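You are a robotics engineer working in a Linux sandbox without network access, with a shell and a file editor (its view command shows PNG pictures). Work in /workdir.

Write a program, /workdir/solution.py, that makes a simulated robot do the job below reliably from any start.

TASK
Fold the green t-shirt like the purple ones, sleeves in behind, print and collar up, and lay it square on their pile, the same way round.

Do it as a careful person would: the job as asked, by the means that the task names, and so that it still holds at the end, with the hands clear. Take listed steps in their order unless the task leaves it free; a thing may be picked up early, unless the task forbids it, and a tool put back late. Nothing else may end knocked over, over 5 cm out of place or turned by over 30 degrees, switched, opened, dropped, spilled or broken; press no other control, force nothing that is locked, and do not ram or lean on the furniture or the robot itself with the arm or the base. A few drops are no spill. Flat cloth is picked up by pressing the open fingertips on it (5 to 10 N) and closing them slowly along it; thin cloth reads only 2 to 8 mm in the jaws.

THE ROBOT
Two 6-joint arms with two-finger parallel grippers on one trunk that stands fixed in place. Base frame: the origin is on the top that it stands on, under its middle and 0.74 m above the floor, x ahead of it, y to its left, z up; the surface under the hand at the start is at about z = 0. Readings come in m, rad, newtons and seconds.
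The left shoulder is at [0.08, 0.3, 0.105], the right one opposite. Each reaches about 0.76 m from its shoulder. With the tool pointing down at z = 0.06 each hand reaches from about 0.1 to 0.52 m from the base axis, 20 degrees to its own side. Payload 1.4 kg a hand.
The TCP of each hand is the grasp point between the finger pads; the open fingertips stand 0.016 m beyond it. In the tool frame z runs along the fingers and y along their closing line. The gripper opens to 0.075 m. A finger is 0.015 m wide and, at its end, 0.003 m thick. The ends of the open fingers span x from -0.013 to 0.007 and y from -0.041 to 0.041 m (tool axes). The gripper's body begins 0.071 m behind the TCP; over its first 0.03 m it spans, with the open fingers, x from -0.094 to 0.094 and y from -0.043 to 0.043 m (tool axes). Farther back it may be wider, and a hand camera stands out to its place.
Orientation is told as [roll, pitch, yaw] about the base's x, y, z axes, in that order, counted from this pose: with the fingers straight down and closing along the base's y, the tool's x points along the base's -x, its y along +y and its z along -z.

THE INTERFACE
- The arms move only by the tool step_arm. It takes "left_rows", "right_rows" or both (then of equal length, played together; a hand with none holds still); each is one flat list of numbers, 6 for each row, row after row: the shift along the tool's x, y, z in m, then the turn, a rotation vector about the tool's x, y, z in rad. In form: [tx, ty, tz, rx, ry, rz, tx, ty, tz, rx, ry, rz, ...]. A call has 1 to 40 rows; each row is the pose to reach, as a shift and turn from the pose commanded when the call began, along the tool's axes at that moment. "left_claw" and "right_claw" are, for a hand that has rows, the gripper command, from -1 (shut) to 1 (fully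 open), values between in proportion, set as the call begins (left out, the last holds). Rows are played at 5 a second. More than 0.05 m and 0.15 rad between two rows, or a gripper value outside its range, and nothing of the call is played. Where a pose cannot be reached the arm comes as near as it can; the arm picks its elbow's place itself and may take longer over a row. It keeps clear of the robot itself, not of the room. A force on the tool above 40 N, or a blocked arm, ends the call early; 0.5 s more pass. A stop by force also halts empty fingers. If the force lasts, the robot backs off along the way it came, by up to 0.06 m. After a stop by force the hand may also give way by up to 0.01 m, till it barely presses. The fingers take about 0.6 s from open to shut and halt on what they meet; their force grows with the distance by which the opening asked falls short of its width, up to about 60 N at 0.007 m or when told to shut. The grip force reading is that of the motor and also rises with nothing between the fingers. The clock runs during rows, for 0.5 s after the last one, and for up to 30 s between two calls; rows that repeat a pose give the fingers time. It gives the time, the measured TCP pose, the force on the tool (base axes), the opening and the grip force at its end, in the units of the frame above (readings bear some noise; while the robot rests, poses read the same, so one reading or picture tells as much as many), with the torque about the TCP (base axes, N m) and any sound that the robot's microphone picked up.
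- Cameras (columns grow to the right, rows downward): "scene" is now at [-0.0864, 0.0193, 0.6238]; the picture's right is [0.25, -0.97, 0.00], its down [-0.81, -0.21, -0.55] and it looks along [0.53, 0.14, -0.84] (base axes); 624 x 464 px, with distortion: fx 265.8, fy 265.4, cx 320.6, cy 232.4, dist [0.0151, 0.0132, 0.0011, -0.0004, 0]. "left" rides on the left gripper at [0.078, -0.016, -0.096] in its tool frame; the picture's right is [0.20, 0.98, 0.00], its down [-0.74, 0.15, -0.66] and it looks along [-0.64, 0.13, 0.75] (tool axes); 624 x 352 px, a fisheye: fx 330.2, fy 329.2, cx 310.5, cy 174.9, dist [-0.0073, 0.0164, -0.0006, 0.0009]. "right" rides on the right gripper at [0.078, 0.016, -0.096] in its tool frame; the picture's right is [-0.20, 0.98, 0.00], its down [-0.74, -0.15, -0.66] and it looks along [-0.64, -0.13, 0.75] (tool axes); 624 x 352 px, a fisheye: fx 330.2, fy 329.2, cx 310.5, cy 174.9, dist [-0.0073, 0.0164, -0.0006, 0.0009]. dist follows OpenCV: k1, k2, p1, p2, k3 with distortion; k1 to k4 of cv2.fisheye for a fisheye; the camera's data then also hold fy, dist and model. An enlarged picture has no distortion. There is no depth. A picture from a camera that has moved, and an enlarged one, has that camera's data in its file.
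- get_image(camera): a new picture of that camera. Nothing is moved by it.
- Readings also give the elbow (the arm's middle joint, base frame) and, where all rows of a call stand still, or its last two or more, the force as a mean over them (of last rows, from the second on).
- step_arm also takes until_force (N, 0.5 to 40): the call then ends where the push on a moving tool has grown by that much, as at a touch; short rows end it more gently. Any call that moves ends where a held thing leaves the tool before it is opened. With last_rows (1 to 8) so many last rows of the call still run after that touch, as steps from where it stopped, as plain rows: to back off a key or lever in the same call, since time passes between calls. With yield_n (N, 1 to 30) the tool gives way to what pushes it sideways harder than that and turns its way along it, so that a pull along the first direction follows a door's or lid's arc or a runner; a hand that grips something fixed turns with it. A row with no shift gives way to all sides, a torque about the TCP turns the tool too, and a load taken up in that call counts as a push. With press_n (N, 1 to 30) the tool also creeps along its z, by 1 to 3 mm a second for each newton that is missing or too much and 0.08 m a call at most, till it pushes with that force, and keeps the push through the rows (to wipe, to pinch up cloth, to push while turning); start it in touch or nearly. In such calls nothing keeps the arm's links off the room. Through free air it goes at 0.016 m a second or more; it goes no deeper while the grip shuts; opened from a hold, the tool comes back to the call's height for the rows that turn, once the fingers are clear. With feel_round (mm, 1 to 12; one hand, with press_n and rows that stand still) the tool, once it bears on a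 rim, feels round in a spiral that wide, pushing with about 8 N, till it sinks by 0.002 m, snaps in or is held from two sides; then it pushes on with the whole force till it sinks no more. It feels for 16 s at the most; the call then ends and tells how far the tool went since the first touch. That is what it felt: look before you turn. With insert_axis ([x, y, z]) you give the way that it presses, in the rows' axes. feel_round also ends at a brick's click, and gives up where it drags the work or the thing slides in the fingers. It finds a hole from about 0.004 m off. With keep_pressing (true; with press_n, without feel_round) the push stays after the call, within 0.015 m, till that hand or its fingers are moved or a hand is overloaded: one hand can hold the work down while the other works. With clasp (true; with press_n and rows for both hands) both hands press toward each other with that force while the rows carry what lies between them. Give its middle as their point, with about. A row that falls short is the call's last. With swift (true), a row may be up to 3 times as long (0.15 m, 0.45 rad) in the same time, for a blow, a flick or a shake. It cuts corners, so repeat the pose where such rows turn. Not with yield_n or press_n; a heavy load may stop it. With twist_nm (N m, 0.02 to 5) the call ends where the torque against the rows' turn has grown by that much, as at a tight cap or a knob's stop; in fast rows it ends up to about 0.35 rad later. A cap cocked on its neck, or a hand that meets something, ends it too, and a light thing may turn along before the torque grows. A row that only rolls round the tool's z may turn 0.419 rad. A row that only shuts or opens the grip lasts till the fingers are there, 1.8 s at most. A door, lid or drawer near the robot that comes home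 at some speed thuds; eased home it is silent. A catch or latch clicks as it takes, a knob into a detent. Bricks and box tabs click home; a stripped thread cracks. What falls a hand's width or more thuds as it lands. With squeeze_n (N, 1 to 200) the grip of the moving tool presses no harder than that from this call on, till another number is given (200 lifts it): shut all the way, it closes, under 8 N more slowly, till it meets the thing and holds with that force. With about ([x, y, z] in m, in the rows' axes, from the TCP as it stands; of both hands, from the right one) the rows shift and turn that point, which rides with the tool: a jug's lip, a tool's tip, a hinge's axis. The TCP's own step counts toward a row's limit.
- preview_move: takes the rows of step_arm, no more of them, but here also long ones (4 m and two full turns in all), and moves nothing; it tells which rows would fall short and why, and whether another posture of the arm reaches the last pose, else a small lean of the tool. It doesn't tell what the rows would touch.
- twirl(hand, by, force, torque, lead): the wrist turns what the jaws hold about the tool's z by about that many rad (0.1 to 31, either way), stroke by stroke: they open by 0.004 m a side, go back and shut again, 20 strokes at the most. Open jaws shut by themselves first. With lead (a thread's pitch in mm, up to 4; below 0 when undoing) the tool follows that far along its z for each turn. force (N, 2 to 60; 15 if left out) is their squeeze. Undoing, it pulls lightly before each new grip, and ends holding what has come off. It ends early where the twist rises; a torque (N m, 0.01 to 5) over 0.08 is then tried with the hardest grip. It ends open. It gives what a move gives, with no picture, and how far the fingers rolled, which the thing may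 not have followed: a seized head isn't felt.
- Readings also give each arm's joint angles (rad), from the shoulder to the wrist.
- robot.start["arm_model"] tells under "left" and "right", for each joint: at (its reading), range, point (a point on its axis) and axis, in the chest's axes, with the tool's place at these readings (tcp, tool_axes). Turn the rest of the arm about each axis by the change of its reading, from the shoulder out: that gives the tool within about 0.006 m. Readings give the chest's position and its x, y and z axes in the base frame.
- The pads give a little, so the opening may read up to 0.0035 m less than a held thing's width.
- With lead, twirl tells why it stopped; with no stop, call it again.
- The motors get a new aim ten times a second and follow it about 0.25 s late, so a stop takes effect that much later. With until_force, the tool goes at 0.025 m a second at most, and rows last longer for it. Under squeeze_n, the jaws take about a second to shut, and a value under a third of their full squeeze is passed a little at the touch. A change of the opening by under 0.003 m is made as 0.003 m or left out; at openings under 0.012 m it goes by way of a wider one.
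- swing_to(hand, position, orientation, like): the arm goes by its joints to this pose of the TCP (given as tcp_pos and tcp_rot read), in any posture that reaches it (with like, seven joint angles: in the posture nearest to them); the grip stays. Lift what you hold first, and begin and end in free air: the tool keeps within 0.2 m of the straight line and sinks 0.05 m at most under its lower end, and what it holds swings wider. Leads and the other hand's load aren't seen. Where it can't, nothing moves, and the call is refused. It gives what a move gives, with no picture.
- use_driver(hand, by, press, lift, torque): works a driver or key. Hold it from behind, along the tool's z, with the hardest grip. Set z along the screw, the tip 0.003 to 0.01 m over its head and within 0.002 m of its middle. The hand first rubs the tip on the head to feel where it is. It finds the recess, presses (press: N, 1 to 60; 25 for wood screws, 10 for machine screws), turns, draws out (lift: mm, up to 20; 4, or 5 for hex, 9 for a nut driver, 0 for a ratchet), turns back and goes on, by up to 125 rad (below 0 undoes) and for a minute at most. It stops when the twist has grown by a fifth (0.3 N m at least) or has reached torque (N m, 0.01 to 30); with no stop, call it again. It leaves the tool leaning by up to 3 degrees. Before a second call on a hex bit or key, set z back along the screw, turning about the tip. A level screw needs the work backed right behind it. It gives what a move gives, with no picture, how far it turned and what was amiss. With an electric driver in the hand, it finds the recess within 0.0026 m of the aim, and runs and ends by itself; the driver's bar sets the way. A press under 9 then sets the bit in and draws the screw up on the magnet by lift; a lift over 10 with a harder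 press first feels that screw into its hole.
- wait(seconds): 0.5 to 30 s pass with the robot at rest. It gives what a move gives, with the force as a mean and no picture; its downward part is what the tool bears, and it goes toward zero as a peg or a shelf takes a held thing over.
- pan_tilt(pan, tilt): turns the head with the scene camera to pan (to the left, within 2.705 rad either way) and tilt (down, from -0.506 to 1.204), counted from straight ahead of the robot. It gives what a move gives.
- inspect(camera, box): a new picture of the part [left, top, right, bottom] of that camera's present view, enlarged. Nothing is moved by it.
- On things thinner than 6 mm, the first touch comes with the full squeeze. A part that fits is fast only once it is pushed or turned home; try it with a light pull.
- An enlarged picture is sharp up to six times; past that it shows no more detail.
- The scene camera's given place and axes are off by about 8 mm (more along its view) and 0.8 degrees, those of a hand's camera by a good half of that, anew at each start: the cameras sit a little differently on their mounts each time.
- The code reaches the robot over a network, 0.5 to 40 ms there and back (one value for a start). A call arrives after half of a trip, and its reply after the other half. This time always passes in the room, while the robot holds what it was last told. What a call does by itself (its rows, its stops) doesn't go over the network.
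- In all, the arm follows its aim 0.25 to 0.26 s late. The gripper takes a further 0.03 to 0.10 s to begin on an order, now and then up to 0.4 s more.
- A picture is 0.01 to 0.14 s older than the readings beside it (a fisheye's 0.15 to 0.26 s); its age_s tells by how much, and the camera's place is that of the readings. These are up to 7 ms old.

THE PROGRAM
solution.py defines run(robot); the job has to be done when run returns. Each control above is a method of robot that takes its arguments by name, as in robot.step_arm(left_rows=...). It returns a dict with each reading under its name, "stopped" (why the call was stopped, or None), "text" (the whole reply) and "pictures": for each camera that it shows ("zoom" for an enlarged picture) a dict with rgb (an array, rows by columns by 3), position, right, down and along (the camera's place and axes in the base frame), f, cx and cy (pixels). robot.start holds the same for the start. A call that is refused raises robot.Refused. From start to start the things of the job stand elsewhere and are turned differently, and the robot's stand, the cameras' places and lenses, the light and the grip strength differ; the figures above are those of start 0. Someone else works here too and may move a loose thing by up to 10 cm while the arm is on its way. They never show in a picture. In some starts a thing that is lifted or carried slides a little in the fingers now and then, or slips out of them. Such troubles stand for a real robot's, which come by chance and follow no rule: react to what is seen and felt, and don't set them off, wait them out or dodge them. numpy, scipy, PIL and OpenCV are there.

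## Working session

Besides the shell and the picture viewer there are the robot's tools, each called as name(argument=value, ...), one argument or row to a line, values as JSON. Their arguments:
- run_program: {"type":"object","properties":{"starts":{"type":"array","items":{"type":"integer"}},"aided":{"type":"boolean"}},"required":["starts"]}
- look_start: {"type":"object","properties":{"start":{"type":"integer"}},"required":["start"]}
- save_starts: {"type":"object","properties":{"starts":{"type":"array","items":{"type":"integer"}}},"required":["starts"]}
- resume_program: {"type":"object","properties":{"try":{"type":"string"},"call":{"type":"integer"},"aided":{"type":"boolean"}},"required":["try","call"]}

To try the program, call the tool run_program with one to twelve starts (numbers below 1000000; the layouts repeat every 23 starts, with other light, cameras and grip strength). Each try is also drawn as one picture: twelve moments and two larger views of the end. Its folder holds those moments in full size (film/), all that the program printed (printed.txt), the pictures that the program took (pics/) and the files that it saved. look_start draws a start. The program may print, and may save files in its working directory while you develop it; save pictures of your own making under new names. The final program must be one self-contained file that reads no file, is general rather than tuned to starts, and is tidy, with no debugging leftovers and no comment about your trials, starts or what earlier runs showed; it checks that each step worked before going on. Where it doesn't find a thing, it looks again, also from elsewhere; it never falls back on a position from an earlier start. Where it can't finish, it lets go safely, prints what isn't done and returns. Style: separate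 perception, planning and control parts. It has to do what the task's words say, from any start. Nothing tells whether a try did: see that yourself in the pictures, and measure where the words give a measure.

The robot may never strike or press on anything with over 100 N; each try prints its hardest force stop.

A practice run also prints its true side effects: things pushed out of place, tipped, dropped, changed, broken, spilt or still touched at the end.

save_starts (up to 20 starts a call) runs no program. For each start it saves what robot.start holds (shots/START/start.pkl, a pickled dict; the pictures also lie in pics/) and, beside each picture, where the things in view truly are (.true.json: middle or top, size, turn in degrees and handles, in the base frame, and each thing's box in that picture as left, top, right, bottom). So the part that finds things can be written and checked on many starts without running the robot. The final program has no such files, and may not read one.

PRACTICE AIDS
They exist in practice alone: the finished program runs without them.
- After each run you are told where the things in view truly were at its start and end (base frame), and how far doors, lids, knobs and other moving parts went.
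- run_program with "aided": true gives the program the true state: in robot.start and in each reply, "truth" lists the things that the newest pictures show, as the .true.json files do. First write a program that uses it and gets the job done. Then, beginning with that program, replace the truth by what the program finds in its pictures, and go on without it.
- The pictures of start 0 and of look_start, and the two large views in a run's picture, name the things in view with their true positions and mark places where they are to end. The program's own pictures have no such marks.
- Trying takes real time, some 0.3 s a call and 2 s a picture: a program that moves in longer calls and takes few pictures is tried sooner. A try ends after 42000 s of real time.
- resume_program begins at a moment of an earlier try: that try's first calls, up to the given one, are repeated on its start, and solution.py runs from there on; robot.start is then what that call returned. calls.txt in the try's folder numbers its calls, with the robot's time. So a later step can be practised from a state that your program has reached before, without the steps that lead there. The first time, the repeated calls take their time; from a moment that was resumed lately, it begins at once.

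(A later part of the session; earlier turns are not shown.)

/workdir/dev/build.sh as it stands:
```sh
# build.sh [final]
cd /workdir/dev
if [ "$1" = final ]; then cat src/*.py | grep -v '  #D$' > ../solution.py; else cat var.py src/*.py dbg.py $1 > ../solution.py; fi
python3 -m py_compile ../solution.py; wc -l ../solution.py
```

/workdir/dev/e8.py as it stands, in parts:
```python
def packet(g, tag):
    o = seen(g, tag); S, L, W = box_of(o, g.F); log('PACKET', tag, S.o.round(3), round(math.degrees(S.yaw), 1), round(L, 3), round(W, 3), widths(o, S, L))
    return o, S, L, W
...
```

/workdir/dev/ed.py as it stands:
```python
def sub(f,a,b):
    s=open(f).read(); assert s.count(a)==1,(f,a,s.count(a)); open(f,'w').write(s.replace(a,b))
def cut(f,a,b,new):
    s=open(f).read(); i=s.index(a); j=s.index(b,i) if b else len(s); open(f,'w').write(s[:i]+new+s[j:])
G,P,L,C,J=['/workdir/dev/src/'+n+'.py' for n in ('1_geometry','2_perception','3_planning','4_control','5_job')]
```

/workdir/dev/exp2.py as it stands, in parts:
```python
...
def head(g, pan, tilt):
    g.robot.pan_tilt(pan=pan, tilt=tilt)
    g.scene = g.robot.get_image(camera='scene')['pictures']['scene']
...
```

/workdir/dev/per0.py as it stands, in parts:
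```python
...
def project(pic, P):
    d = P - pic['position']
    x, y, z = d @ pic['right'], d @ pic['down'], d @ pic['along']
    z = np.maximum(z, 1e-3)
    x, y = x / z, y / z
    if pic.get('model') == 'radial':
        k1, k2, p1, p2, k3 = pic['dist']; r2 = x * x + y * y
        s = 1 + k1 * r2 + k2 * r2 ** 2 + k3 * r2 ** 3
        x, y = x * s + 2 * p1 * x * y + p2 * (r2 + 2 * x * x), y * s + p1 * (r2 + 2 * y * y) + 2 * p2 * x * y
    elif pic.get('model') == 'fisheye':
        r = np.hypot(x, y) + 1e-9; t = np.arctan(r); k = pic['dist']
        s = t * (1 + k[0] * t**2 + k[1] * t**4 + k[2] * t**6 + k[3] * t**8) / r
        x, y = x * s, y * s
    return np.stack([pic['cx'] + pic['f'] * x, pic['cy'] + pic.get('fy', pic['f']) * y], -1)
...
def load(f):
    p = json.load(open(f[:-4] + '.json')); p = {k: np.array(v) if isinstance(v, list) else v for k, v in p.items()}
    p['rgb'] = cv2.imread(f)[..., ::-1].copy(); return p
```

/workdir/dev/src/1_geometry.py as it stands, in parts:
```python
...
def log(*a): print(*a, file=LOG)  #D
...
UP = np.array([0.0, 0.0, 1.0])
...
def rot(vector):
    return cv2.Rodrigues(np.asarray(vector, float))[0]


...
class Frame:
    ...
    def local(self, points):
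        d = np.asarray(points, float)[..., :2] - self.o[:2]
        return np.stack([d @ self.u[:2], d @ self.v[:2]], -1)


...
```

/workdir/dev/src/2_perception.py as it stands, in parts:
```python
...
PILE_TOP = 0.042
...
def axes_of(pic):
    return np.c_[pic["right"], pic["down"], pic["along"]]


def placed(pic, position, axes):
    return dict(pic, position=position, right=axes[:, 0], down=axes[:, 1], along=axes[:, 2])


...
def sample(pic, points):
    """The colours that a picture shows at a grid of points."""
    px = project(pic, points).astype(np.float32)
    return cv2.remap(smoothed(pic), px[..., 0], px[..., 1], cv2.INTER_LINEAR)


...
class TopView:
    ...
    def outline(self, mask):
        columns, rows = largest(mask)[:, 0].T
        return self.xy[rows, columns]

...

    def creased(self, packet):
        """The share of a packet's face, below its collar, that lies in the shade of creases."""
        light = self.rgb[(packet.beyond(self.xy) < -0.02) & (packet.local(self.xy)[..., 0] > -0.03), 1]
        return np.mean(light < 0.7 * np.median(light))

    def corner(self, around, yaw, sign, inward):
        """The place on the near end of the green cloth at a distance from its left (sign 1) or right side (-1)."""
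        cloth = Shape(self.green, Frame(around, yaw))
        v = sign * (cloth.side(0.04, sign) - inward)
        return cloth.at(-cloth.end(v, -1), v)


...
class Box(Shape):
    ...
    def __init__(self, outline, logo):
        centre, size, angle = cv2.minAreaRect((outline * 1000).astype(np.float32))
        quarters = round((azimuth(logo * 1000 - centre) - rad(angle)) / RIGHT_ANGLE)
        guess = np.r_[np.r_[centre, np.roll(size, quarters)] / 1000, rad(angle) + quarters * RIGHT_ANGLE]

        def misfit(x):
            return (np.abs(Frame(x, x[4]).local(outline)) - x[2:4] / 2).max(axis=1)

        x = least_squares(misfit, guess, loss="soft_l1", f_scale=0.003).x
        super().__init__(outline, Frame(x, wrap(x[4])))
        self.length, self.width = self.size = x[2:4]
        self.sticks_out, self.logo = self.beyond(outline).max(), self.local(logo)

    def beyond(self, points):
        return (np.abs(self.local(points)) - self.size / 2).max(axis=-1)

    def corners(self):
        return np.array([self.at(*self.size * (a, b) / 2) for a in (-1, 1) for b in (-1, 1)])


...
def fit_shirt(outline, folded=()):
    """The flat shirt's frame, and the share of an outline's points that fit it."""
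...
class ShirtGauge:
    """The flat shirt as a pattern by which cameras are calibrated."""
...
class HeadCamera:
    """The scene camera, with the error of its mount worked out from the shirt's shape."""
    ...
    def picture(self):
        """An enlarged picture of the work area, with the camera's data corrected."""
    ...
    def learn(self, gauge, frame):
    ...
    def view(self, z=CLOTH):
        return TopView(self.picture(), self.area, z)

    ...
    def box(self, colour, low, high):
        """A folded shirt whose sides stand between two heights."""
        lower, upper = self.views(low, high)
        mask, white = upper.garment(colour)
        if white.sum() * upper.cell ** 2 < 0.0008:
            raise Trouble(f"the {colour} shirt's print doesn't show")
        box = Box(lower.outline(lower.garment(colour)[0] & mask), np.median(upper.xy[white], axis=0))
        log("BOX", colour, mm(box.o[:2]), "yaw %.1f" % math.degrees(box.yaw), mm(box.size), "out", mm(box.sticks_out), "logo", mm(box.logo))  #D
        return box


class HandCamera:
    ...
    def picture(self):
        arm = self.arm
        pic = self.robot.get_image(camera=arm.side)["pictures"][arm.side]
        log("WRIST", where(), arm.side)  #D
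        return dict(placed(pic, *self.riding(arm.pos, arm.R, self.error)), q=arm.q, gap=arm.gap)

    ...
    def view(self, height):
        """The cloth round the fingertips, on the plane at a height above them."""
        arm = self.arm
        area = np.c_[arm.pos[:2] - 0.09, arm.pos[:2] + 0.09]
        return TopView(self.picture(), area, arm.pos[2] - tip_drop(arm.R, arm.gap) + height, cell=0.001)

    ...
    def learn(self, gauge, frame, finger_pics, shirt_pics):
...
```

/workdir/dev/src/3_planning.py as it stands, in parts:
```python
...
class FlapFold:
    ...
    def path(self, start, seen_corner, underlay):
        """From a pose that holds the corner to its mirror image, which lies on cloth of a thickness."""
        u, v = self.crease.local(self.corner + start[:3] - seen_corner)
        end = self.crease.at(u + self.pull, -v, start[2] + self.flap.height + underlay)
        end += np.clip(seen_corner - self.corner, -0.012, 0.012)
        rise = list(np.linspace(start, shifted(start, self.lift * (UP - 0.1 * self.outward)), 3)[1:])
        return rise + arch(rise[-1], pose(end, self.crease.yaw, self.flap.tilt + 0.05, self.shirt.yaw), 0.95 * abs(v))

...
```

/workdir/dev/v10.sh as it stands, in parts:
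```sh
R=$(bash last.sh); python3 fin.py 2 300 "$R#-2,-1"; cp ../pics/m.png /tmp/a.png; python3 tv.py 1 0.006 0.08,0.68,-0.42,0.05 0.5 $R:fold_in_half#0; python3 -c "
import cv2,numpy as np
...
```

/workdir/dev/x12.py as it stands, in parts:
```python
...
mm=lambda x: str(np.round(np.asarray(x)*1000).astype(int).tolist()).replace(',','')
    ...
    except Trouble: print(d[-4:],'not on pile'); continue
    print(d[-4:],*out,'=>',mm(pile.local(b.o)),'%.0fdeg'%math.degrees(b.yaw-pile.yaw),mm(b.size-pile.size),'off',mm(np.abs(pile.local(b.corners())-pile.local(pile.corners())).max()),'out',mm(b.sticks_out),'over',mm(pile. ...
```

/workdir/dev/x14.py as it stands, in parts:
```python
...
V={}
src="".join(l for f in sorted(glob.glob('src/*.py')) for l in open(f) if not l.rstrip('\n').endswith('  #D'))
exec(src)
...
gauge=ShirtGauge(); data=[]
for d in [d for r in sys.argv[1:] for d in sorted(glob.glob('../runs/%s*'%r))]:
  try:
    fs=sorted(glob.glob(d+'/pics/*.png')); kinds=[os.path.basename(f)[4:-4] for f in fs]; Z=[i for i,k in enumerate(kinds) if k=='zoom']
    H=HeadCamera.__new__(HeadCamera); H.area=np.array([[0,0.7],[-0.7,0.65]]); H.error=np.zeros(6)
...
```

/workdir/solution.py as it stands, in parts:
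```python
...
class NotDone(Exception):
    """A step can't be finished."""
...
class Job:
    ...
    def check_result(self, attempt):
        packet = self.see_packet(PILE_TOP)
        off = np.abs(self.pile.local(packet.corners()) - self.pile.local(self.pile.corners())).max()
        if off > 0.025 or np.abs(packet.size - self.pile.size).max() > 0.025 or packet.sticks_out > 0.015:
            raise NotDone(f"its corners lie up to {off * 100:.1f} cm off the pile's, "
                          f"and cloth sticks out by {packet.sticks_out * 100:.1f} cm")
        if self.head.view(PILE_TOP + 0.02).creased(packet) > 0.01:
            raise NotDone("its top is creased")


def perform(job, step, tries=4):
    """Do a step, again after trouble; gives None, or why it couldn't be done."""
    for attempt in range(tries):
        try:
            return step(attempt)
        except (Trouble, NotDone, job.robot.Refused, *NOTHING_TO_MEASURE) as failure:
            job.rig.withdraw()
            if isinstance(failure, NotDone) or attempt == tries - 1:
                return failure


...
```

run_program(
  starts=[4012,4014,4009,4006,4008,4017,4002,4003,4004,4005,4007,4010],
)

```text
start 4012: the program ran to its end; ended at 518 s after 356 calls; force stops 0; side effects: none; picture: runs/092_start4012/film.png
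truly, at the start (base frame, m): green t-shirt middle [0.361, -0.329, 0.002], its own corners (two of the hem, then the upper outer ends) [[0.568, -0.088, 0.002], [0.658, -0.442, 0.003], [0.306, -0.626, 0.003], [0.171, -0.094, 0.003]], the middle of its top edge [0.144, -0.384, 0.002], 100% lying open; folded purple t-shirt middle [0.367, 0.058, 0.031], turned 113.0 degrees; folded purple t-shirt middle [0.364, 0.05, 0.01], turned 110.0 degrees
truly, at the end (base frame, m): green t-shirt middle [0.361, 0.052, 0.054], its own corners (two of the hem, then the upper outer ends) [[0.291, 0.006, 0.054], [0.277, 0.043, 0.057], [0.336, 0.003, 0.058], [0.356, 0.041, 0.047]], the middle of its top edge [0.26, 0.02, 0.043], 27% lying open
The green shirt lies folded on the pile.

start 4014: the program ran to its end; ended at 292 s after 232 calls; force stops 0; side effects: none; picture: runs/092_start4014/film.png
truly, at the start (base frame, m): green t-shirt middle [0.311, -0.006, 0.002], its own corners (two of the hem, then the upper outer ends) [[0.564, 0.186, 0.002], [0.577, -0.179, 0.003], [0.193, -0.284, 0.003], [0.174, 0.265, 0.003]], the middle of its top edge [0.087, -0.013, 0.002], 100% lying open; folded purple t-shirt middle [0.402, 0.392, 0.031], turned 112.0 degrees; folded purple t-shirt middle [0.399, 0.384, 0.01], turned 109.0 degrees
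truly, at the end (base frame, m): green t-shirt middle [0.41, 0.394, 0.053], its own corners (two of the hem, then the upper outer ends) [[0.329, 0.328, 0.05], [0.32, 0.405, 0.053], [0.41, 0.361, 0.059], [0.453, 0.369, 0.047]], the middle of its top edge [0.3, 0.349, 0.05], 29% lying open; folded purple t-shirt middle [0.401, 0.391, 0.031], turned 112.0 degrees; folded purple t-shirt middle [0.398, 0.384, 0.01], turned 109.0 degrees
Not done: square it on the pile (its corners lie up to 1.1 cm off the pile's, and cloth sticks out by 1.6 cm).

start 4009: the program ran to its end; ended at 291 s after 233 calls; force stops 0; side effects: none; picture: runs/092_start4009/film.png
truly, at the start (base frame, m): green t-shirt middle [0.304, 0.017, 0.002], its own corners (two of the hem, then the upper outer ends) [[0.573, 0.187, 0.002], [0.555, -0.177, 0.003], [0.164, -0.251, 0.003], [0.191, 0.298, 0.003]], the middle of its top edge [0.081, 0.028, 0.002], 100% lying open; folded purple t-shirt middle [0.362, 0.417, 0.031], turned 87.0 degrees; folded purple t-shirt middle [0.356, 0.411, 0.01], turned 84.0 degrees
truly, at the end (base frame, m): green t-shirt middle [0.372, 0.418, 0.053], its own corners (two of the hem, then the upper outer ends) [[0.28, 0.393, 0.053], [0.282, 0.462, 0.057], [0.353, 0.379, 0.062], [0.412, 0.388, 0.046]], the middle of its top edge [0.257, 0.429, 0.044], 27% lying open; folded purple t-shirt middle [0.362, 0.416, 0.031], turned 87.0 degrees; folded purple t-shirt middle [0.356, 0.41, 0.01], turned 84.0 degrees
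The green shirt lies folded on the pile.

start 4006: the program ran to its end; ended at 299 s after 237 calls; force stops 0; side effects: none; picture: runs/092_start4006/film.png
truly, at the start (base frame, m): green t-shirt middle [0.305, -0.035, 0.002], its own corners (two of the hem, then the upper outer ends) [[0.567, 0.145, 0.002], [0.563, -0.219, 0.003], [0.176, -0.308, 0.003], [0.181, 0.241, 0.003]], the middle of its top edge [0.081, -0.033, 0.002], 100% lying open; folded purple t-shirt middle [0.379, 0.356, 0.031], turned 83.0 degrees; folded purple t-shirt middle [0.372, 0.35, 0.01], turned 80.0 degrees
truly, at the end (base frame, m): green t-shirt middle [0.383, 0.353, 0.054], its own corners (two of the hem, then the upper outer ends) [[0.277, 0.342, 0.055], [0.303, 0.41, 0.05], [0.352, 0.311, 0.061], [0.416, 0.336, 0.046]], the middle of its top edge [0.27, 0.372, 0.051], 27% lying open; folded purple t-shirt middle [0.378, 0.355, 0.031], turned 83.0 degrees; folded purple t-shirt middle [0.371, 0.35, 0.01], turned 80.0 degrees
The green shirt lies folded on the pile.

start 4008: the program ran to its end; ended at 314 s after 239 calls; force stops 0; side effects: none; picture: runs/092_start4008/film.png
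truly, at the start (base frame, m): green t-shirt middle [0.306, 0.006, 0.002], its own corners (two of the hem, then the upper outer ends) [[0.588, 0.153, 0.002], [0.539, -0.209, 0.003], [0.143, -0.249, 0.003], [0.216, 0.296, 0.003]], the middle of its top edge [0.084, 0.036, 0.002], 100% lying open; folded purple t-shirt middle [0.489, 0.35, 0.031], turned 86.0 degrees; folded purple t-shirt middle [0.483, 0.344, 0.01], turned 84.0 degrees
truly, at the end (base frame, m): green t-shirt middle [0.5, 0.348, 0.053], its own corners (two of the hem, then the upper outer ends) [[0.382, 0.324, 0.048], [0.422, 0.393, 0.051], [0.48, 0.307, 0.061], [0.532, 0.336, 0.046]], the middle of its top edge [0.382, 0.35, 0.05], 28% lying open; folded purple t-shirt middle [0.488, 0.349, 0.031], turned 86.0 degrees; folded purple t-shirt middle [0.482, 0.343, 0.01], turned 84.0 degrees
The green shirt lies folded on the pile.

start 4017: the program ran to its end; ended at 291 s after 231 calls; force stops 0; side effects: none; picture: runs/092_start4017/film.png
truly, at the start (base frame, m): green t-shirt middle [0.317, 0.042, 0.002], its own corners (two of the hem, then the upper outer ends) [[0.59, 0.204, 0.002], [0.562, -0.16, 0.003], [0.169, -0.222, 0.003], [0.211, 0.326, 0.003]], the middle of its top edge [0.094, 0.059, 0.002], 100% lying open; folded purple t-shirt middle [0.465, 0.418, 0.031], turned 78.0 degrees; folded purple t-shirt middle [0.458, 0.413, 0.01], turned 75.0 degrees
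truly, at the end (base frame, m): green t-shirt middle [0.461, 0.414, 0.053], its own corners (two of the hem, then the upper outer ends) [[0.351, 0.423, 0.061], [0.406, 0.465, 0.05], [0.413, 0.381, 0.064], [0.496, 0.386, 0.046]], the middle of its top edge [0.35, 0.434, 0.063], 27% lying open; folded purple t-shirt middle [0.462, 0.417, 0.031], turned 78.0 degrees; folded purple t-shirt middle [0.455, 0.412, 0.01], turned 75.0 degrees
Not done: square it on the pile (its top is creased).

start 4002: the program ran to its end; ended at 292 s after 223 calls; force stops 0; side effects: none; picture: runs/092_start4002/film.png
truly, at the start (base frame, m): green t-shirt middle [0.311, 0.027, 0.002], its own corners (two of the hem, then the upper outer ends) [[0.586, 0.185, 0.002], [0.554, -0.178, 0.003], [0.16, -0.235, 0.003], [0.209, 0.311, 0.003]], the middle of its top edge [0.088, 0.047, 0.002], 100% lying open; folded purple t-shirt middle [0.46, 0.408, 0.031], turned 89.0 degrees; folded purple t-shirt middle [0.454, 0.401, 0.01], turned 87.0 degrees
truly, at the end (base frame, m): green t-shirt middle [0.475, 0.41, 0.053], its own corners (two of the hem, then the upper outer ends) [[0.378, 0.379, 0.054], [0.383, 0.452, 0.05], [0.467, 0.387, 0.06], [0.5, 0.392, 0.046]], the middle of its top edge [0.359, 0.413, 0.049], 28% lying open; folded purple t-shirt middle [0.459, 0.407, 0.031], turned 89.0 degrees; folded purple t-shirt middle [0.453, 0.401, 0.01], turned 86.0 degrees
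The green shirt lies folded on the pile.

start 4003: the program ran to its end; ended at 335 s after 267 calls; force stops 0; side effects: none; picture: runs/092_start4003/film.png
truly, at the start (base frame, m): green t-shirt middle [0.33, 0.027, 0.002], its own corners (two of the hem, then the upper outer ends) [[0.588, 0.212, 0.002], [0.591, -0.153, 0.003], [0.205, -0.248, 0.003], [0.201, 0.301, 0.003]], the middle of its top edge [0.106, 0.025, 0.002], 100% lying open; folded purple t-shirt middle [0.408, 0.405, 0.031], turned 99.0 degrees; folded purple t-shirt middle [0.403, 0.398, 0.01], turned 96.0 degrees
truly, at the end (base frame, m): green t-shirt middle [0.416, 0.399, 0.053], its own corners (two of the hem, then the upper outer ends) [[0.331, 0.377, 0.056], [0.339, 0.401, 0.051], [0.389, 0.36, 0.059], [0.458, 0.382, 0.046]], the middle of its top edge [0.304, 0.384, 0.049], 27% lying open; folded purple t-shirt middle [0.407, 0.404, 0.031], turned 99.0 degrees; folded purple t-shirt middle [0.402, 0.397, 0.01], turned 96.0 degrees
The green shirt lies folded on the pile.

start 4004: the program ran to its end; ended at 290 s after 234 calls; force stops 0; side effects: none; picture: runs/092_start4004/film.png
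truly, at the start (base frame, m): green t-shirt middle [0.317, -0.022, 0.002], its own corners (two of the hem, then the upper outer ends) [[0.589, 0.14, 0.002], [0.562, -0.223, 0.003], [0.169, -0.286, 0.003], [0.211, 0.261, 0.003]], the middle of its top edge [0.093, -0.005, 0.002], 100% lying open; folded purple t-shirt middle [0.393, 0.363, 0.031], turned 89.0 degrees; folded purple t-shirt middle [0.387, 0.357, 0.01], turned 86.0 degrees
truly, at the end (base frame, m): green t-shirt middle [0.396, 0.36, 0.053], its own corners (two of the hem, then the upper outer ends) [[0.303, 0.335, 0.05], [0.312, 0.403, 0.05], [0.373, 0.316, 0.062], [0.424, 0.326, 0.047]], the middle of its top edge [0.275, 0.365, 0.045], 28% lying open; folded purple t-shirt middle [0.393, 0.363, 0.031], turned 89.0 degrees; folded purple t-shirt middle [0.387, 0.357, 0.01], turned 86.0 degrees
The green shirt lies folded on the pile.

start 4005: the program ran to its end; ended at 288 s after 221 calls; force stops 0; side effects: none; picture: runs/092_start4005/film.png
truly, at the start (base frame, m): green t-shirt middle [0.299, 0.016, 0.002], its own corners (two of the hem, then the upper outer ends) [[0.581, 0.161, 0.002], [0.531, -0.2, 0.003], [0.136, -0.238, 0.003], [0.211, 0.306, 0.003]], the middle of its top edge [0.077, 0.047, 0.002], 100% lying open; folded purple t-shirt middle [0.432, 0.361, 0.031], turned 83.0 degrees; folded purple t-shirt middle [0.425, 0.356, 0.01], turned 80.0 degrees
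truly, at the end (base frame, m): green t-shirt middle [0.438, 0.359, 0.053], its own corners (two of the hem, then the upper outer ends) [[0.336, 0.345, 0.051], [0.349, 0.415, 0.05], [0.405, 0.322, 0.06], [0.484, 0.319, 0.053]], the middle of its top edge [0.318, 0.366, 0.046], 28% lying open; folded purple t-shirt middle [0.431, 0.361, 0.031], turned 83.0 degrees; folded purple t-shirt middle [0.425, 0.355, 0.01], turned 80.0 degrees
The green shirt lies folded on the pile.

start 4007: the program ran to its end; ended at 316 s after 242 calls; force stops 0; side effects: none; picture: runs/092_start4007/film.png
truly, at the start (base frame, m): green t-shirt middle [0.325, 0.017, 0.002], its own corners (two of the hem, then the upper outer ends) [[0.585, 0.199, 0.002], [0.584, -0.166, 0.003], [0.197, -0.257, 0.003], [0.198, 0.292, 0.003]], the middle of its top edge [0.101, 0.018, 0.002], 100% lying open; folded purple t-shirt middle [0.461, 0.394, 0.031], turned 88.0 degrees; folded purple t-shirt middle [0.455, 0.388, 0.01], turned 86.0 degrees
truly, at the end (base frame, m): green t-shirt middle [0.478, 0.396, 0.053], its own corners (two of the hem, then the upper outer ends) [[0.375, 0.373, 0.053], [0.393, 0.432, 0.051], [0.446, 0.369, 0.056], [0.513, 0.356, 0.047]], the middle of its top edge [0.361, 0.404, 0.047], 28% lying open; folded purple t-shirt middle [0.459, 0.394, 0.031], turned 88.0 degrees; folded purple t-shirt middle [0.454, 0.388, 0.01], turned 86.0 degrees
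The green shirt lies folded on the pile.

start 4010: the program ran to its end; ended at 294 s after 229 calls; force stops 0; side effects: none; picture: runs/092_start4010/film.png
truly, at the start (base frame, m): green t-shirt middle [0.315, 0.022, 0.002], its own corners (two of the hem, then the upper outer ends) [[0.59, 0.179, 0.002], [0.556, -0.184, 0.003], [0.162, -0.239, 0.003], [0.214, 0.307, 0.003]], the middle of its top edge [0.092, 0.043, 0.002], 100% lying open; folded purple t-shirt middle [0.396, 0.414, 0.031], turned 90.0 degrees; folded purple t-shirt middle [0.391, 0.408, 0.01], turned 87.0 degrees
truly, at the end (base frame, m): green t-shirt middle [0.407, 0.415, 0.053], its own corners (two of the hem, then the upper outer ends) [[0.313, 0.387, 0.049], [0.307, 0.463, 0.05], [0.392, 0.384, 0.047], [0.454, 0.37, 0.047]], the middle of its top edge [0.287, 0.422, 0.049], 28% lying open; folded purple t-shirt middle [0.395, 0.413, 0.031], turned 90.0 degrees; folded purple t-shirt middle [0.389, 0.407, 0.01], turned 87.0 degrees
The green shirt lies folded on the pile.
```

```bash
cd /workdir/dev; python3 fin.py 4 310 092; python3 x12.py 092; python3 x8.py 092
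```

```text
4002 [124 4 -11] [120 3 -8] => [10 5] 2deg [-5 12] off 15 out 6 over 16 crease 0.0
4003 [113 -5 -10] [111 -6 -6] => [3 -5] 1deg [-9 6] off 10 out 9 over 12 crease 0.0
4004 [114 -3 1] [112 -3 0] => [-3 -3] 0deg [4 4] off 6 out 10 over 14 crease 0.0
4005 [114 0 -7] [113 0 -8] => [-1 -2] 2deg [-1 2] off 7 out 10 over 12 crease 0.0
4006 [112 8 -10] [113 0 2] [112 0 3] => [1 -1] 0deg [-6 2] off 4 out 10 over 8 crease 0.0
4007 [127 13 -22] [123 11 -16] [125 3 2] [123 3 4] => [13 6] -2deg [-7 9] off 19 out 13 over 15 crease 0.0
4008 [120 15 -21] [119 6 -10] [119 -1 1] [117 -1 2] => [5 0] -1deg [-7 -1] off 10 out 13 over 5 crease 0.6
4009 [123 12 -15] [117 4 -2] [117 3 -1] => [5 3] 0deg [-6 7] off 8 out 15 over 11 crease 0.0
4010 [118 3 -6] [116 1 -5] => [5 3] -0deg [-3 14] off 11 out 10 over 15 crease 0.0
4012 - [103 1 1] => [-8 -2] -1deg [-10 6] off 15 out 12 over 16 crease 0.0
4014 [120 4 -12] => [5 1] 3deg [2 11] off 12 out 15 over 11 crease 0.0
4017 [108 -4 6] [107 -7 10] => [-4 -5] -4deg [-12 2] off 18 out 9 over 12 crease 1.3
092 4002 [222, 196] 7 [93, 90] 58 [67, 61, 58, 56, 58, 62, 59]
092 4003 [226, 202] 10 [79, 86] 45 [56, 47, 46, 46, 43, 51, 54]
092 4003 [222, 206] 4 [74, 87] 60 [68, 66, 64, 61, 59, 70, 60]
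092 4004 [228, 203] 6 [97, 98] 52 [61, 54, 52, 51, 55, 60, 56]
092 4005 [233, 203] 15 [98, 93] 49 [58, 57, 52, 47, 50, 59, 57]
092 4006 [233, 198] 18 [92, 97] 60 [79, 73, 58, 59, 63, 68, 62]
092 4007 [235, 209] 19 [85, 94] 62 [71, 66, 62, 62, 63, 68, 61]
092 4008 [224, 198] 7 [95, 88] 50 [65, 66, 61, 54, 50, 48, 55]
092 4009 [223, 196] 11 [93, 98] 51 [63, 51, 49, 54, 60, 63, 59]
092 4010 [230, 207] 12 [98, 96] 57 [60, 58, 56, 58, 57, 58, 61]
092 4012 [231, 203] 9 [90, 89] 45 [54, 52, 47, 44, 45, 49, 49]
092 4012 [225, 207] 1 [92, 95] 47 [50, 45, 48, 57, 62, 69, 56]
092 4014 [224, 200] 7 [91, 92] 51 [61, 53, 51, 51, 54, 61, 55]
092 4017 [224, 202] 12 [92, 87] 56 [62, 57, 54, 60, 61, 66, 57]
```

View /workdir/pics/m.png

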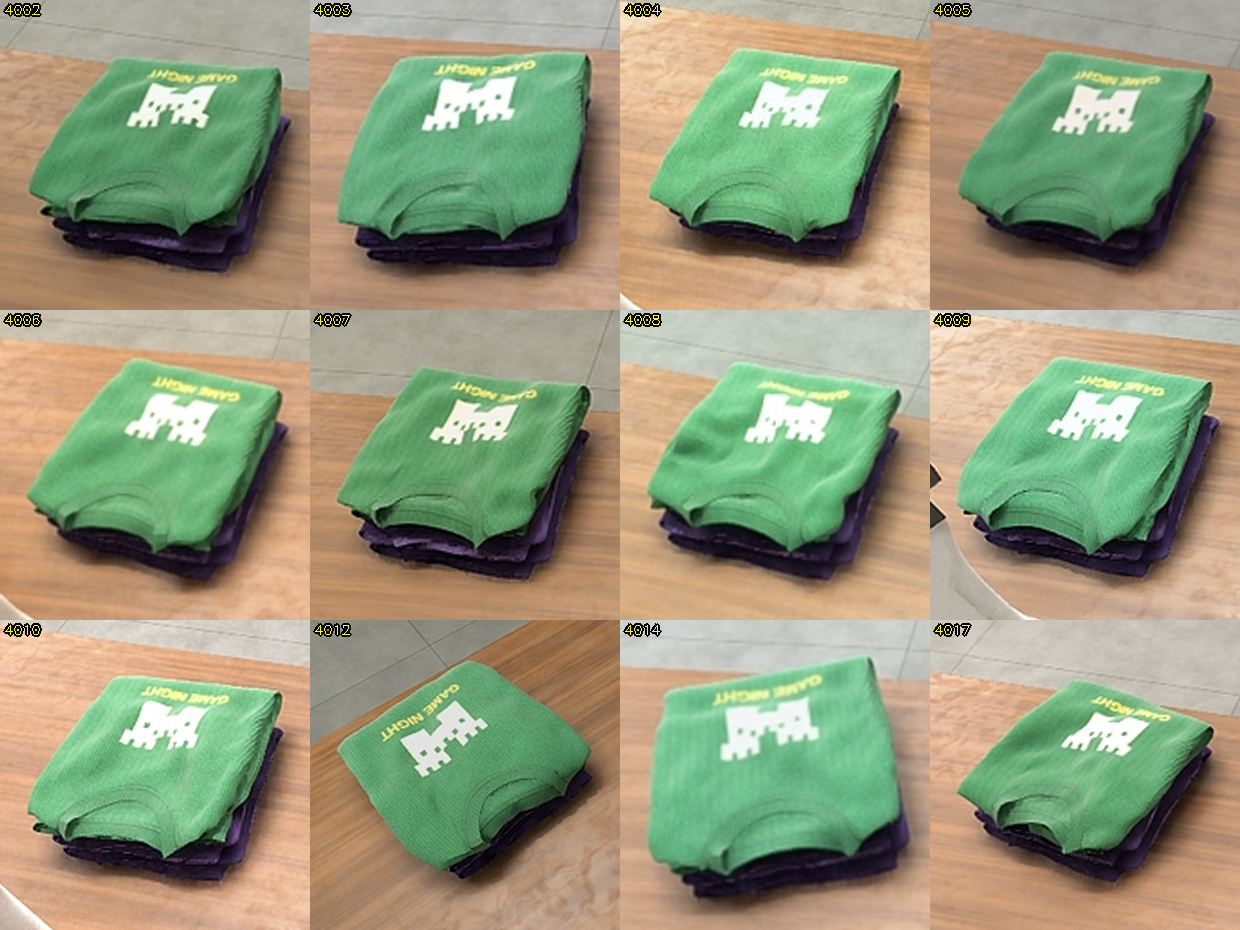

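```bash
cd /workdir/dev; cat > x16.py <<'E'
import sys,glob,os,numpy as np,cv2,math
V={}
exec("".join(l for f in sorted(glob.glob('src/*.py')) for l in open(f) if not l.rstrip('\n').endswith('  #D')))
from per0 import load
gauge=ShirtGauge(); cols=[]
for d in [d for r in sys.argv[1:] for d in sorted(glob.glob('../runs/%s*'%r))]:
    fs=sorted(glob.glob(d+'/pics/*.png')); kinds=[os.path.basename(f)[4:-4] for f in fs]; Z=[i for i,k in enumerate(kinds) if k=='zoom']
    H=HeadCamera.__new__(HeadCamera); H.area=np.array([[0,0.7],[-0.7,0.65]]); H.error=np.zeros(6)
    def use(i):
        pic=load(fs[i]); H.picture=lambda:placed(pic,pic['position']+H.error[:3],rot(H.error[3:])@axes_of(pic))
    use(Z[2]); v=H.view(); H.learn(gauge,fit_shirt(v.outline(v.masks['green']))[0])
    k=max(i for i in range(1,len(fs)-1) if kinds[i-1:i+2]==['left','zoom','zoom']); j=Z.index(k)
    use(Z[j-1]); pile=H.box('purple',0.008,0.03); H.area=np.c_[pile.o[:2]-0.22,pile.o[:2]+0.22]
    use(Z[-1]); b=H.box('green',PILE_TOP+0.004,PILE_TOP+0.016)
    N=410; g=np.linspace(0.17,-0.17,N); U,W=np.meshgrid(g,g,indexing='ij')
    pts=pile.o+U[...,None]*pile.u+W[...,None]*pile.v+(PILE_TOP+0.016)*UP
    raw=np.ascontiguousarray(np.clip(sample(H.picture(),pts),0,255).astype('u1')[...,::-1]); im=raw.copy()
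    px=lambda p:((0.17-pile.local(p)[...,::-1])/0.34*N).astype(np.int32)
    cv2.polylines(im,[px(b.outline)],True,(0,255,255),1); cv2.polylines(im,[px(b.corners()[[0,1,3,2]])],True,(0,0,255),1); cv2.polylines(im,[px(pile.corners()[[0,1,3,2]])],True,(255,0,255),1)
    cv2.circle(im,tuple(px(b.outline[b.beyond(b.outline).argmax()]).tolist()),7,(255,255,255),1)
    t=H.view(PILE_TOP+0.02); m=(b.beyond(t.xy)<-0.02)&(b.local(t.xy)[...,0]>-0.03); L=t.rgb[m,1]
    for p in px(t.xy[m][L<0.7*np.median(L)]): im[p[1],p[0]]=(0,0,255)
    cv2.putText(raw,d[-4:],(4,14),0,0.5,(0,255,255),1); cols.append(np.vstack([raw,im]))
cv2.imwrite('../pics/m.png',np.hstack(cols))
E
python3 x16.py 092_start4014 092_start4017 092_start4009
```

```text
(no output)
```

View /workdir/pics/m.png

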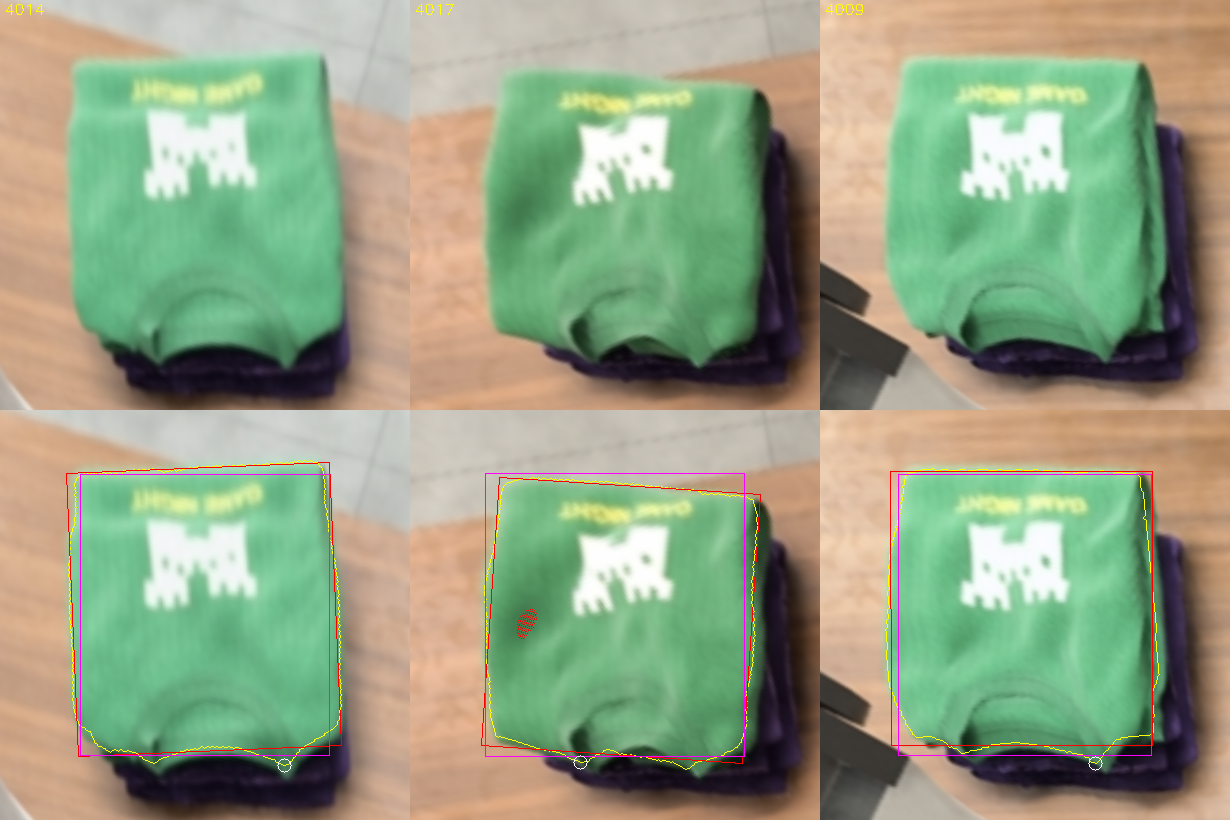

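```bash
cd /workdir/dev; grep -n -A4 '^def morph' src/2_perception.py; cat > x17.py <<'E'
import sys,glob,os,numpy as np,cv2,math,pickle
V={}
exec("".join(l for f in sorted(glob.glob('src/*.py')) for l in open(f) if not l.rstrip('\n').endswith('  #D')))
from per0 import load
gauge=ShirtGauge(); data=[]
for d in [d for r in sys.argv[1:] for d in sorted(glob.glob('../runs/%s*'%r))]:
  try:
    fs=sorted(glob.glob(d+'/pics/*.png')); kinds=[os.path.basename(f)[4:-4] for f in fs]; Z=[i for i,k in enumerate(kinds) if k=='zoom']
    H=HeadCamera.__new__(HeadCamera); H.area=np.array([[0,0.7],[-0.7,0.65]]); H.error=np.zeros(6)
    def use(i):
        pic=load(fs[i]); H.picture=lambda:placed(pic,pic['position']+H.error[:3],rot(H.error[3:])@axes_of(pic))
    use(Z[2]); v=H.view(); H.learn(gauge,fit_shirt(v.outline(v.masks['green']))[0])
    k=max(i for i in range(1,len(fs)-1) if kinds[i-1:i+2]==['left','zoom','zoom']); j=Z.index(k)
    use(Z[j-1]); pile=H.box('purple',0.008,0.03); H.area=np.c_[pile.o[:2]-0.22,pile.o[:2]+0.22]
    use(Z[-1]); data.append((d[-4:],pile,H.box('green',PILE_TOP+0.004,PILE_TOP+0.016),H.view(PILE_TOP+0.02)))
  except Trouble: pass
for name,size,ratio in (('a',13,0.85),('b',13,0.8),('c',21,0.8),('d',21,0.75)):
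    r=[]
    for n,pile,b,t in data:
        m=(b.beyond(t.xy)<-0.02)&(b.local(t.xy)[...,0]>-0.03); L=np.minimum(t.rgb[...,1],np.median(t.rgb[m,1])).astype('f4')
        r.append((round(100*float(np.mean((L<ratio*cv2.morphologyEx(L,cv2.MORPH_CLOSE,np.ones((size,size))))[m])),1),n))
    print(name,len(r),sorted(r)[::-1][:8])
print('own',sorted([(round(1000*float(b.sticks_out)),n) for n,p,b,t in data])[::-1][:8])
r=[]
for n,p,b,t in data:
    u,v=b.uv.T; r.append((round(1000*float(b.beyond(b.outline)[(u>0)|(abs(v)>0.075)].max())),n))
print('no collar',sorted(r)[::-1][:8])
print('both',sorted([(round(1000*float(np.minimum(b.beyond(b.outline),p.beyond(b.outline)).max())),n) for n,p,b,t in data])[::-1][:10])
print('purple',np.percentile([1000*p.sticks_out for n,p,b,t in data],[0,50,100]))
E
python3 x17.py 069 073 083 084 089 092; awk '{d=$2-p; p=$2; if ($1>205 && $1<330) printf "%s%s%.1f ", ($1%10==0?"["$1"]":""), substr($4,1,2), d}' ../runs/092_start4012/calls.txt
```

```text
43:def morph(mask, operation, size):
44-    return cv2.morphologyEx(mask.astype(np.uint8), operation, np.ones((size, size), np.uint8)) > 0
45-
46-
47-def colour_masks(rgb):
a 68 [(17.9, '3005'), (5.3, '2004'), (1.4, '2023'), (1.2, '2013'), (0.8, '2022'), (0.6, '3023'), (0.4, '4003'), (0.4, '3043')]
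b 68 [(15.2, '3005'), (4.0, '2004'), (0.7, '2023'), (0.7, '2013'), (0.1, '3043'), (0.0, '4017'), (0.0, '4014'), (0.0, '4012')]
c 68 [(21.0, '3005'), (6.2, '2004'), (1.7, '2023'), (1.0, '2013'), (0.6, '4008'), (0.3, '4017'), (0.2, '2022'), (0.1, '3043')]
d 68 [(18.6, '3005'), (4.6, '2004'), (0.6, '2023'), (0.3, '4008'), (0.1, '2013'), (0.0, '4017'), (0.0, '4014'), (0.0, '4012')]
own [(16, '2004'), (15, '4014'), (15, '4009'), (15, '2023'), (15, '2010'), (14, '3032'), (14, '3013'), (14, '3004')]
no collar [(15, '2023'), (14, '2013'), (12, '3023'), (11, '3001'), (11, '2004'), (10, '4008'), (10, '3016'), (10, '3003')]
both [(15, '2023'), (15, '2010'), (14, '2013'), (12, '4012'), (12, '3032'), (12, '3023'), (12, '3021'), (12, '3020'), (12, '2011'), (11, '3000')]
purple [ 6.08606185  8.60572564 10.64215059]
st2.6 st1.0 st1.1 st1.1 [210]st1.3 ge0.0 ge0.1 st1.3 st1.4 st4.1 in0.0 st2.8 st1.3 st1.7 [220]st5.1 in0.0 in0.2 st6.3 st1.6 st1.3 st1.8 st1.1 st3.4 st1.2 [230]st4.8 in0.0 st7.2 st1.5 st1.5 st1.8 st1.1 st3.2 st1.2 st4.4 [240]in0.0 in0.1 in0.1 in0.1 st5.6 st1.0 st1.1 st0.9 st1.1 ge0.1 [250]st0.9 st0.7 st1.1 st1.0 st1.1 ge0.0 st1.3 st1.4 st1.3 st1.7 [260]st5.8 st1.0 st1.1 st1.4 st1.1 ge0.0 st1.3 st1.4 st1.3 st1.5 [270]in0.1 in0.0 st1.2 st0.7 st2.1 st1.1 st1.2 sw1.6 sw1.9 in0.1 [280]in0.1 in0.1 in0.1 in0.1 st5.6 st1.0 st1.2 st0.9 st1.1 ge0.0 [290]st1.0 st0.7 st1.1 st1.0 st1.1 ge0.0 st1.3 st1.4 st1.3 st1.5 [300]st5.2 st1.0 st1.3 st1.2 st1.3 ge0.0 st0.9 st0.9 st1.0 st1.3 [310]st1.1 ge0.1 st1.3 st1.4 st1.3 st1.7 in0.0 in0.1 st2.7 wa1.5 [320]pr0.1 st3.6 st1.2 st2.9 in0.0 st1.4 st2.1 st2.7 st4.8 in0.0 
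```

```bash
cd /workdir/dev; python3 - <<'E'
from ed import *
cut(P,'''    def creased(self, packet):''','''    def corner(self''','''    def creased(self, packet):
        """The share of a packet's face, below its collar, that lies in the narrow shadows of creases."""
        face = (packet.beyond(self.xy) < -0.02) & (packet.local(self.xy)[..., 0] > -0.03)
        light = np.minimum(self.rgb[..., 1], np.median(self.rgb[face, 1]))
        around = cv2.morphologyEx(light, cv2.MORPH_CLOSE, np.ones((13, 13), np.uint8))
        return np.mean(light[face] < 0.8 * around[face])

''')
sub(P,'''        self.sticks_out, self.logo = self.beyond(outline).max(), self.local(logo)
''','''        self.logo = self.local(logo)
''')
sub(P,'''    def corners(self):''','''    def sticks_out(self, pile):
        """How far any of its cloth stands out both from its own rectangle and from the pile under it."""
        return np.minimum(self.beyond(self.outline), pile.beyond(self.outline)).max()

    def corners(self):''')
sub(P,'mm(box.sticks_out)','mm(box.sticks_out(box))')
cut(J,'''        off = np.abs(self.pile.local(packet.corners())''','''

def perform''','''        off = np.abs(self.pile.local(packet.corners()) - self.pile.local(self.pile.corners())).max()
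        misfit, out = np.abs(packet.size - self.pile.size).max(), packet.sticks_out(self.pile)
        log("RESULT", mm(self.pile.local(packet.o)), "%.1f" % math.degrees(packet.yaw - self.pile.yaw), mm(packet.size), "off", mm(off), "out", mm(out))  #D
        if max(off, misfit) > 0.025:
            raise NotDone(f"its corners are up to {off * 100:.1f} cm and its size {misfit * 100:.1f} cm off the pile's")
        if out > 0.015:
            raise NotDone(f"cloth sticks out by {out * 100:.1f} cm")
        if self.head.view(PILE_TOP + 0.02).creased(packet) > 0.005:
            raise NotDone("its top is creased")
''')
E
sed -i "s/'out',mm(b.sticks_out)/'out',mm([b.sticks_out(b),b.sticks_out(pile)])/" x12.py
bash build.sh final; awk 'length>120' ../solution.py; grep -nE '[^.]log\(|V\[|#D|truth|open\(|peek|overhead' ../solution.py; grep -n sticks_out ../solution.py; python3 x12.py 092_start401 083_start3005; sed -n 1,58p src/2_perception.py; sed -n '/^def fit_shirt/,/^def ends_of/p;/^class ShirtGauge/,/^class HeadCamera/p' src/2_perception.py; tail -42 ../solution.py
```

```text
1418 ../solution.py
368:    def sticks_out(self, pile):
1390:        misfit, out = np.abs(packet.size - self.pile.size).max(), packet.sticks_out(self.pile)
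4010 [118 3 -6] [116 1 -5] => [5 3] -0deg [-3 14] off 11 out [10 6] over 15 crease 0.0
4012 - [103 1 1] => [-8 -2] -1deg [-10 6] off 15 out [12 12] over 16 crease 0.0
4014 [120 4 -12] => [5 1] 3deg [2 11] off 12 out [15 8] over 11 crease 0.0
4017 [108 -4 6] [107 -7 10] => [-4 -5] -4deg [-12 2] off 18 out [9 8] over 12 crease 0.0
3005 [141 -2 -25] => [1 -4] 2deg [0 8] off 11 out [7 7] over 12 crease 15.2
# -------------------------------------------------------------------------------------------------- perception

# Half the outline of the flat shirt as (u, v), from the middle of its neck round to the hem's corner.
HALF_SHIRT = np.array([(0.0, 0.0), (-0.003, 0.03), (-0.016, 0.057), (-0.004, 0.075), (0.031, 0.165), (0.099, 0.279),
                       (0.112, 0.281), (0.204, 0.223), (0.188, 0.1825), (0.484, 0.1825)])
SHIRT_LENGTH = HALF_SHIRT[-1, 0]
PRINT_TO_NECK = 0.155
FOLD_LINE = 0.097  # from the shirt's middle to where a side is folded over
CLOTH = 0.003  # the height of flat cloth
PILE_TOP = 0.042
GREEN = np.array([0.25, 0.443, 0.307])  # the shares of red, green and blue in the shirt's colour
NOTHING_TO_MEASURE = (ValueError, IndexError)  # what numpy raises where a picture shows none of the cloth asked for


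def axes_of(pic):
    return np.c_[pic["right"], pic["down"], pic["along"]]


def placed(pic, position, axes):
    return dict(pic, position=position, right=axes[:, 0], down=axes[:, 1], along=axes[:, 2])


def fisheye_gain(pic, angle):
    return 1 + sum(k * angle ** (2 * i + 2) for i, k in enumerate(pic["dist"]))


def project(pic, points):
    d = points - np.asarray(pic["position"])
    depth = np.maximum(d @ pic["along"], 1e-3)
    x, y = d @ pic["right"] / depth, d @ pic["down"] / depth
    if pic.get("model") == "fisheye":
        r = np.hypot(x, y) + 1e-9
        s = np.arctan(r) * fisheye_gain(pic, np.arctan(r)) / r
        x, y = x * s, y * s
    elif pic.get("dist") is not None:
        k1, k2, p1, p2, k3 = pic["dist"]
        r2 = np.minimum(x * x + y * y, 4.0)
        s = 1 + k1 * r2 + k2 * r2 ** 2 + k3 * r2 ** 3
        x, y = x * s + 2 * p1 * x * y + p2 * (r2 + 2 * x * x), y * s + p1 * (r2 + 2 * y * y) + 2 * p2 * x * y
    return np.stack([pic["cx"] + pic["f"] * x, pic["cy"] + pic.get("fy", pic["f"]) * y], -1)


def morph(mask, operation, size):
    return cv2.morphologyEx(mask.astype(np.uint8), operation, np.ones((size, size), np.uint8)) > 0


def colour_masks(rgb):
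    """Where a picture is green and purple, once the camera's colour cast is taken out."""
    greenest = rgb[rgb[..., 1] > 0.38 * (rgb.sum(axis=2) + 15)]
    if len(greenest) > 300:
        colour = np.median(greenest, axis=0)
        rgb = rgb * GREEN * colour.sum() / colour
    r, g, b = np.moveaxis(rgb, -1, 0) / (rgb.sum(axis=2) + 15)
    return {"green": morph((g - r > 0.07) & (g - b > 0.05), cv2.MORPH_OPEN, 3),
            "purple": morph((b - g > 0.075) & (r - g > 0.01), cv2.MORPH_OPEN, 3)}


def smoothed(pic):
def fit_shirt(outline, folded=()):
    """The flat shirt's frame, and the share of an outline's points that fit it."""
    tree, seen = cKDTree(shirt_outline(folded)), outline[::2]

    def frame(x):
        return Frame(x, wrap(x[2])).moved(*-tree.data.mean(axis=0))

    def misfit(x):
        return tree.query(frame(x).local(seen))[0]

    x = min((np.r_[seen.mean(axis=0), rad(yaw)] for yaw in range(0, 360, 3)), key=lambda guess: misfit(guess).mean())
    for scale in (0.02, 0.005):
        x = least_squares(misfit, x, loss="cauchy", f_scale=scale).x
    return frame(x), np.mean(misfit(x) < 0.015)


def fit_strip(outline, rough_yaw):
    """The shirt with its sleeves folded in: its frame starts at the neck and runs midway between its sides."""
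    rough = Frame(outline.mean(axis=0), rough_yaw).moved(-SHIRT_LENGTH / 2, 0)
    shape = Shape(outline, rough)
    us = np.arange(0.035, SHIRT_LENGTH / 2, 0.02) - shape.end(0, -1)
    slope, offset = np.polyfit(us, [shape.middle(u) for u in us], 1)
    axis = Frame(rough.at(0, offset), rough.yaw + math.atan(slope))
    u, v = axis.local(outline).T
    peak_u, peak_v = HALF_SHIRT[2]
    peaks = [u[np.abs(v - sign * peak_v) < 0.03].min() for sign in (1, -1)]
    return Shape(outline, axis.moved(np.mean(peaks) - peak_u, 0))


def ends_of(points, frame):
class ShirtGauge:
    """The flat shirt as a pattern by which cameras are calibrated."""

    def __init__(self):
        self.tree = cKDTree(shirt_outline())
        along = np.roll(self.tree.data, -1, 0) - self.tree.data
        self.normals = along[:, ::-1] * [1, -1] / np.linalg.norm(along, axis=1)[:, None]

    def misfit(self, frame, rays, position, axes):
        """By how many of their standard errors a camera's rays miss the edge of the shirt that lies in a frame."""
        rays = rays @ axes.T
        drop = np.maximum(-rays[:, 2], 0.05)
        distance = (position[2] - CLOTH) / drop
        uv = frame.local(position + rays * distance[:, None])
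        miss, index = self.tree.query(uv)
        normals = self.normals[index]
        glance = np.hypot(1, np.sum(normals * frame.local(frame.o + rays), axis=1) / drop)
        outward = np.sign(np.sum((uv - self.tree.data[index]) * normals, axis=1))
        return outward * miss / np.hypot(0.001, 0.003 * distance * glance)


def calibrate(misfit, spread):
    """The errors, of known spreads, that best explain a set of measurements of which some are wrong."""
    def residuals(x, scale):
        r = misfit(x * spread)
        return np.r_[0.2 * scale * np.sign(r) * np.sqrt(np.log1p((r / scale) ** 2)), x]

    x = np.zeros(len(spread))
    for scale in (20.0, 5.0, 1.5):
        x = least_squares(residuals, x, args=(scale,), max_nfev=12).x
    log("CAL", mm(x * spread), "%.2f" % np.median(np.abs(misfit(x * spread))))  #D
    if np.median(np.abs(misfit(x * spread))) > 1.8:
        raise Trouble("the views of the green shirt don't agree")
    return x * spread


class HeadCamera:
        with suppress(Trouble):
            return find_far_end(self.head.green(PILE_TOP + 0.004, PILE_TOP + 0.02), self.pile, load.width)
        return self.pile.length / 2, 0.0

    def pat_smooth(self, attempt):
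        self.rig.parks["left"] = OFF_THE_PILE
        self.rig.park()
        self.rig.pat("left", pats(self.see_packet(PILE_TOP), PILE_TOP + 0.005))
        self.rig.park(["left"])

    def check_result(self, attempt):
        packet = self.see_packet(PILE_TOP)
        off = np.abs(self.pile.local(packet.corners()) - self.pile.local(self.pile.corners())).max()
        misfit, out = np.abs(packet.size - self.pile.size).max(), packet.sticks_out(self.pile)
        if max(off, misfit) > 0.025:
            raise NotDone(f"its corners are up to {off * 100:.1f} cm and its size {misfit * 100:.1f} cm off the pile's")
        if out > 0.015:
            raise NotDone(f"cloth sticks out by {out * 100:.1f} cm")
        if self.head.view(PILE_TOP + 0.02).creased(packet) > 0.005:
            raise NotDone("its top is creased")


def perform(job, step, tries=4):
    """Do a step, again after trouble; gives None, or why it couldn't be done."""
    for attempt in range(tries):
        try:
            return step(attempt)
        except (Trouble, NotDone, job.robot.Refused, *NOTHING_TO_MEASURE) as failure:
            job.rig.withdraw()
            if isinstance(failure, NotDone) or attempt == tries - 1:
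                return failure


def run(robot):
    job = Job(robot)
    steps = job.steps()
    for k, (_, step) in enumerate(steps):
        failure = perform(job, step)
        if failure:
            print(f"Not done: {'; '.join(name for name, _ in steps[k:])} ({failure}).")
            return
    print("The green shirt lies folded on the pile.")
```

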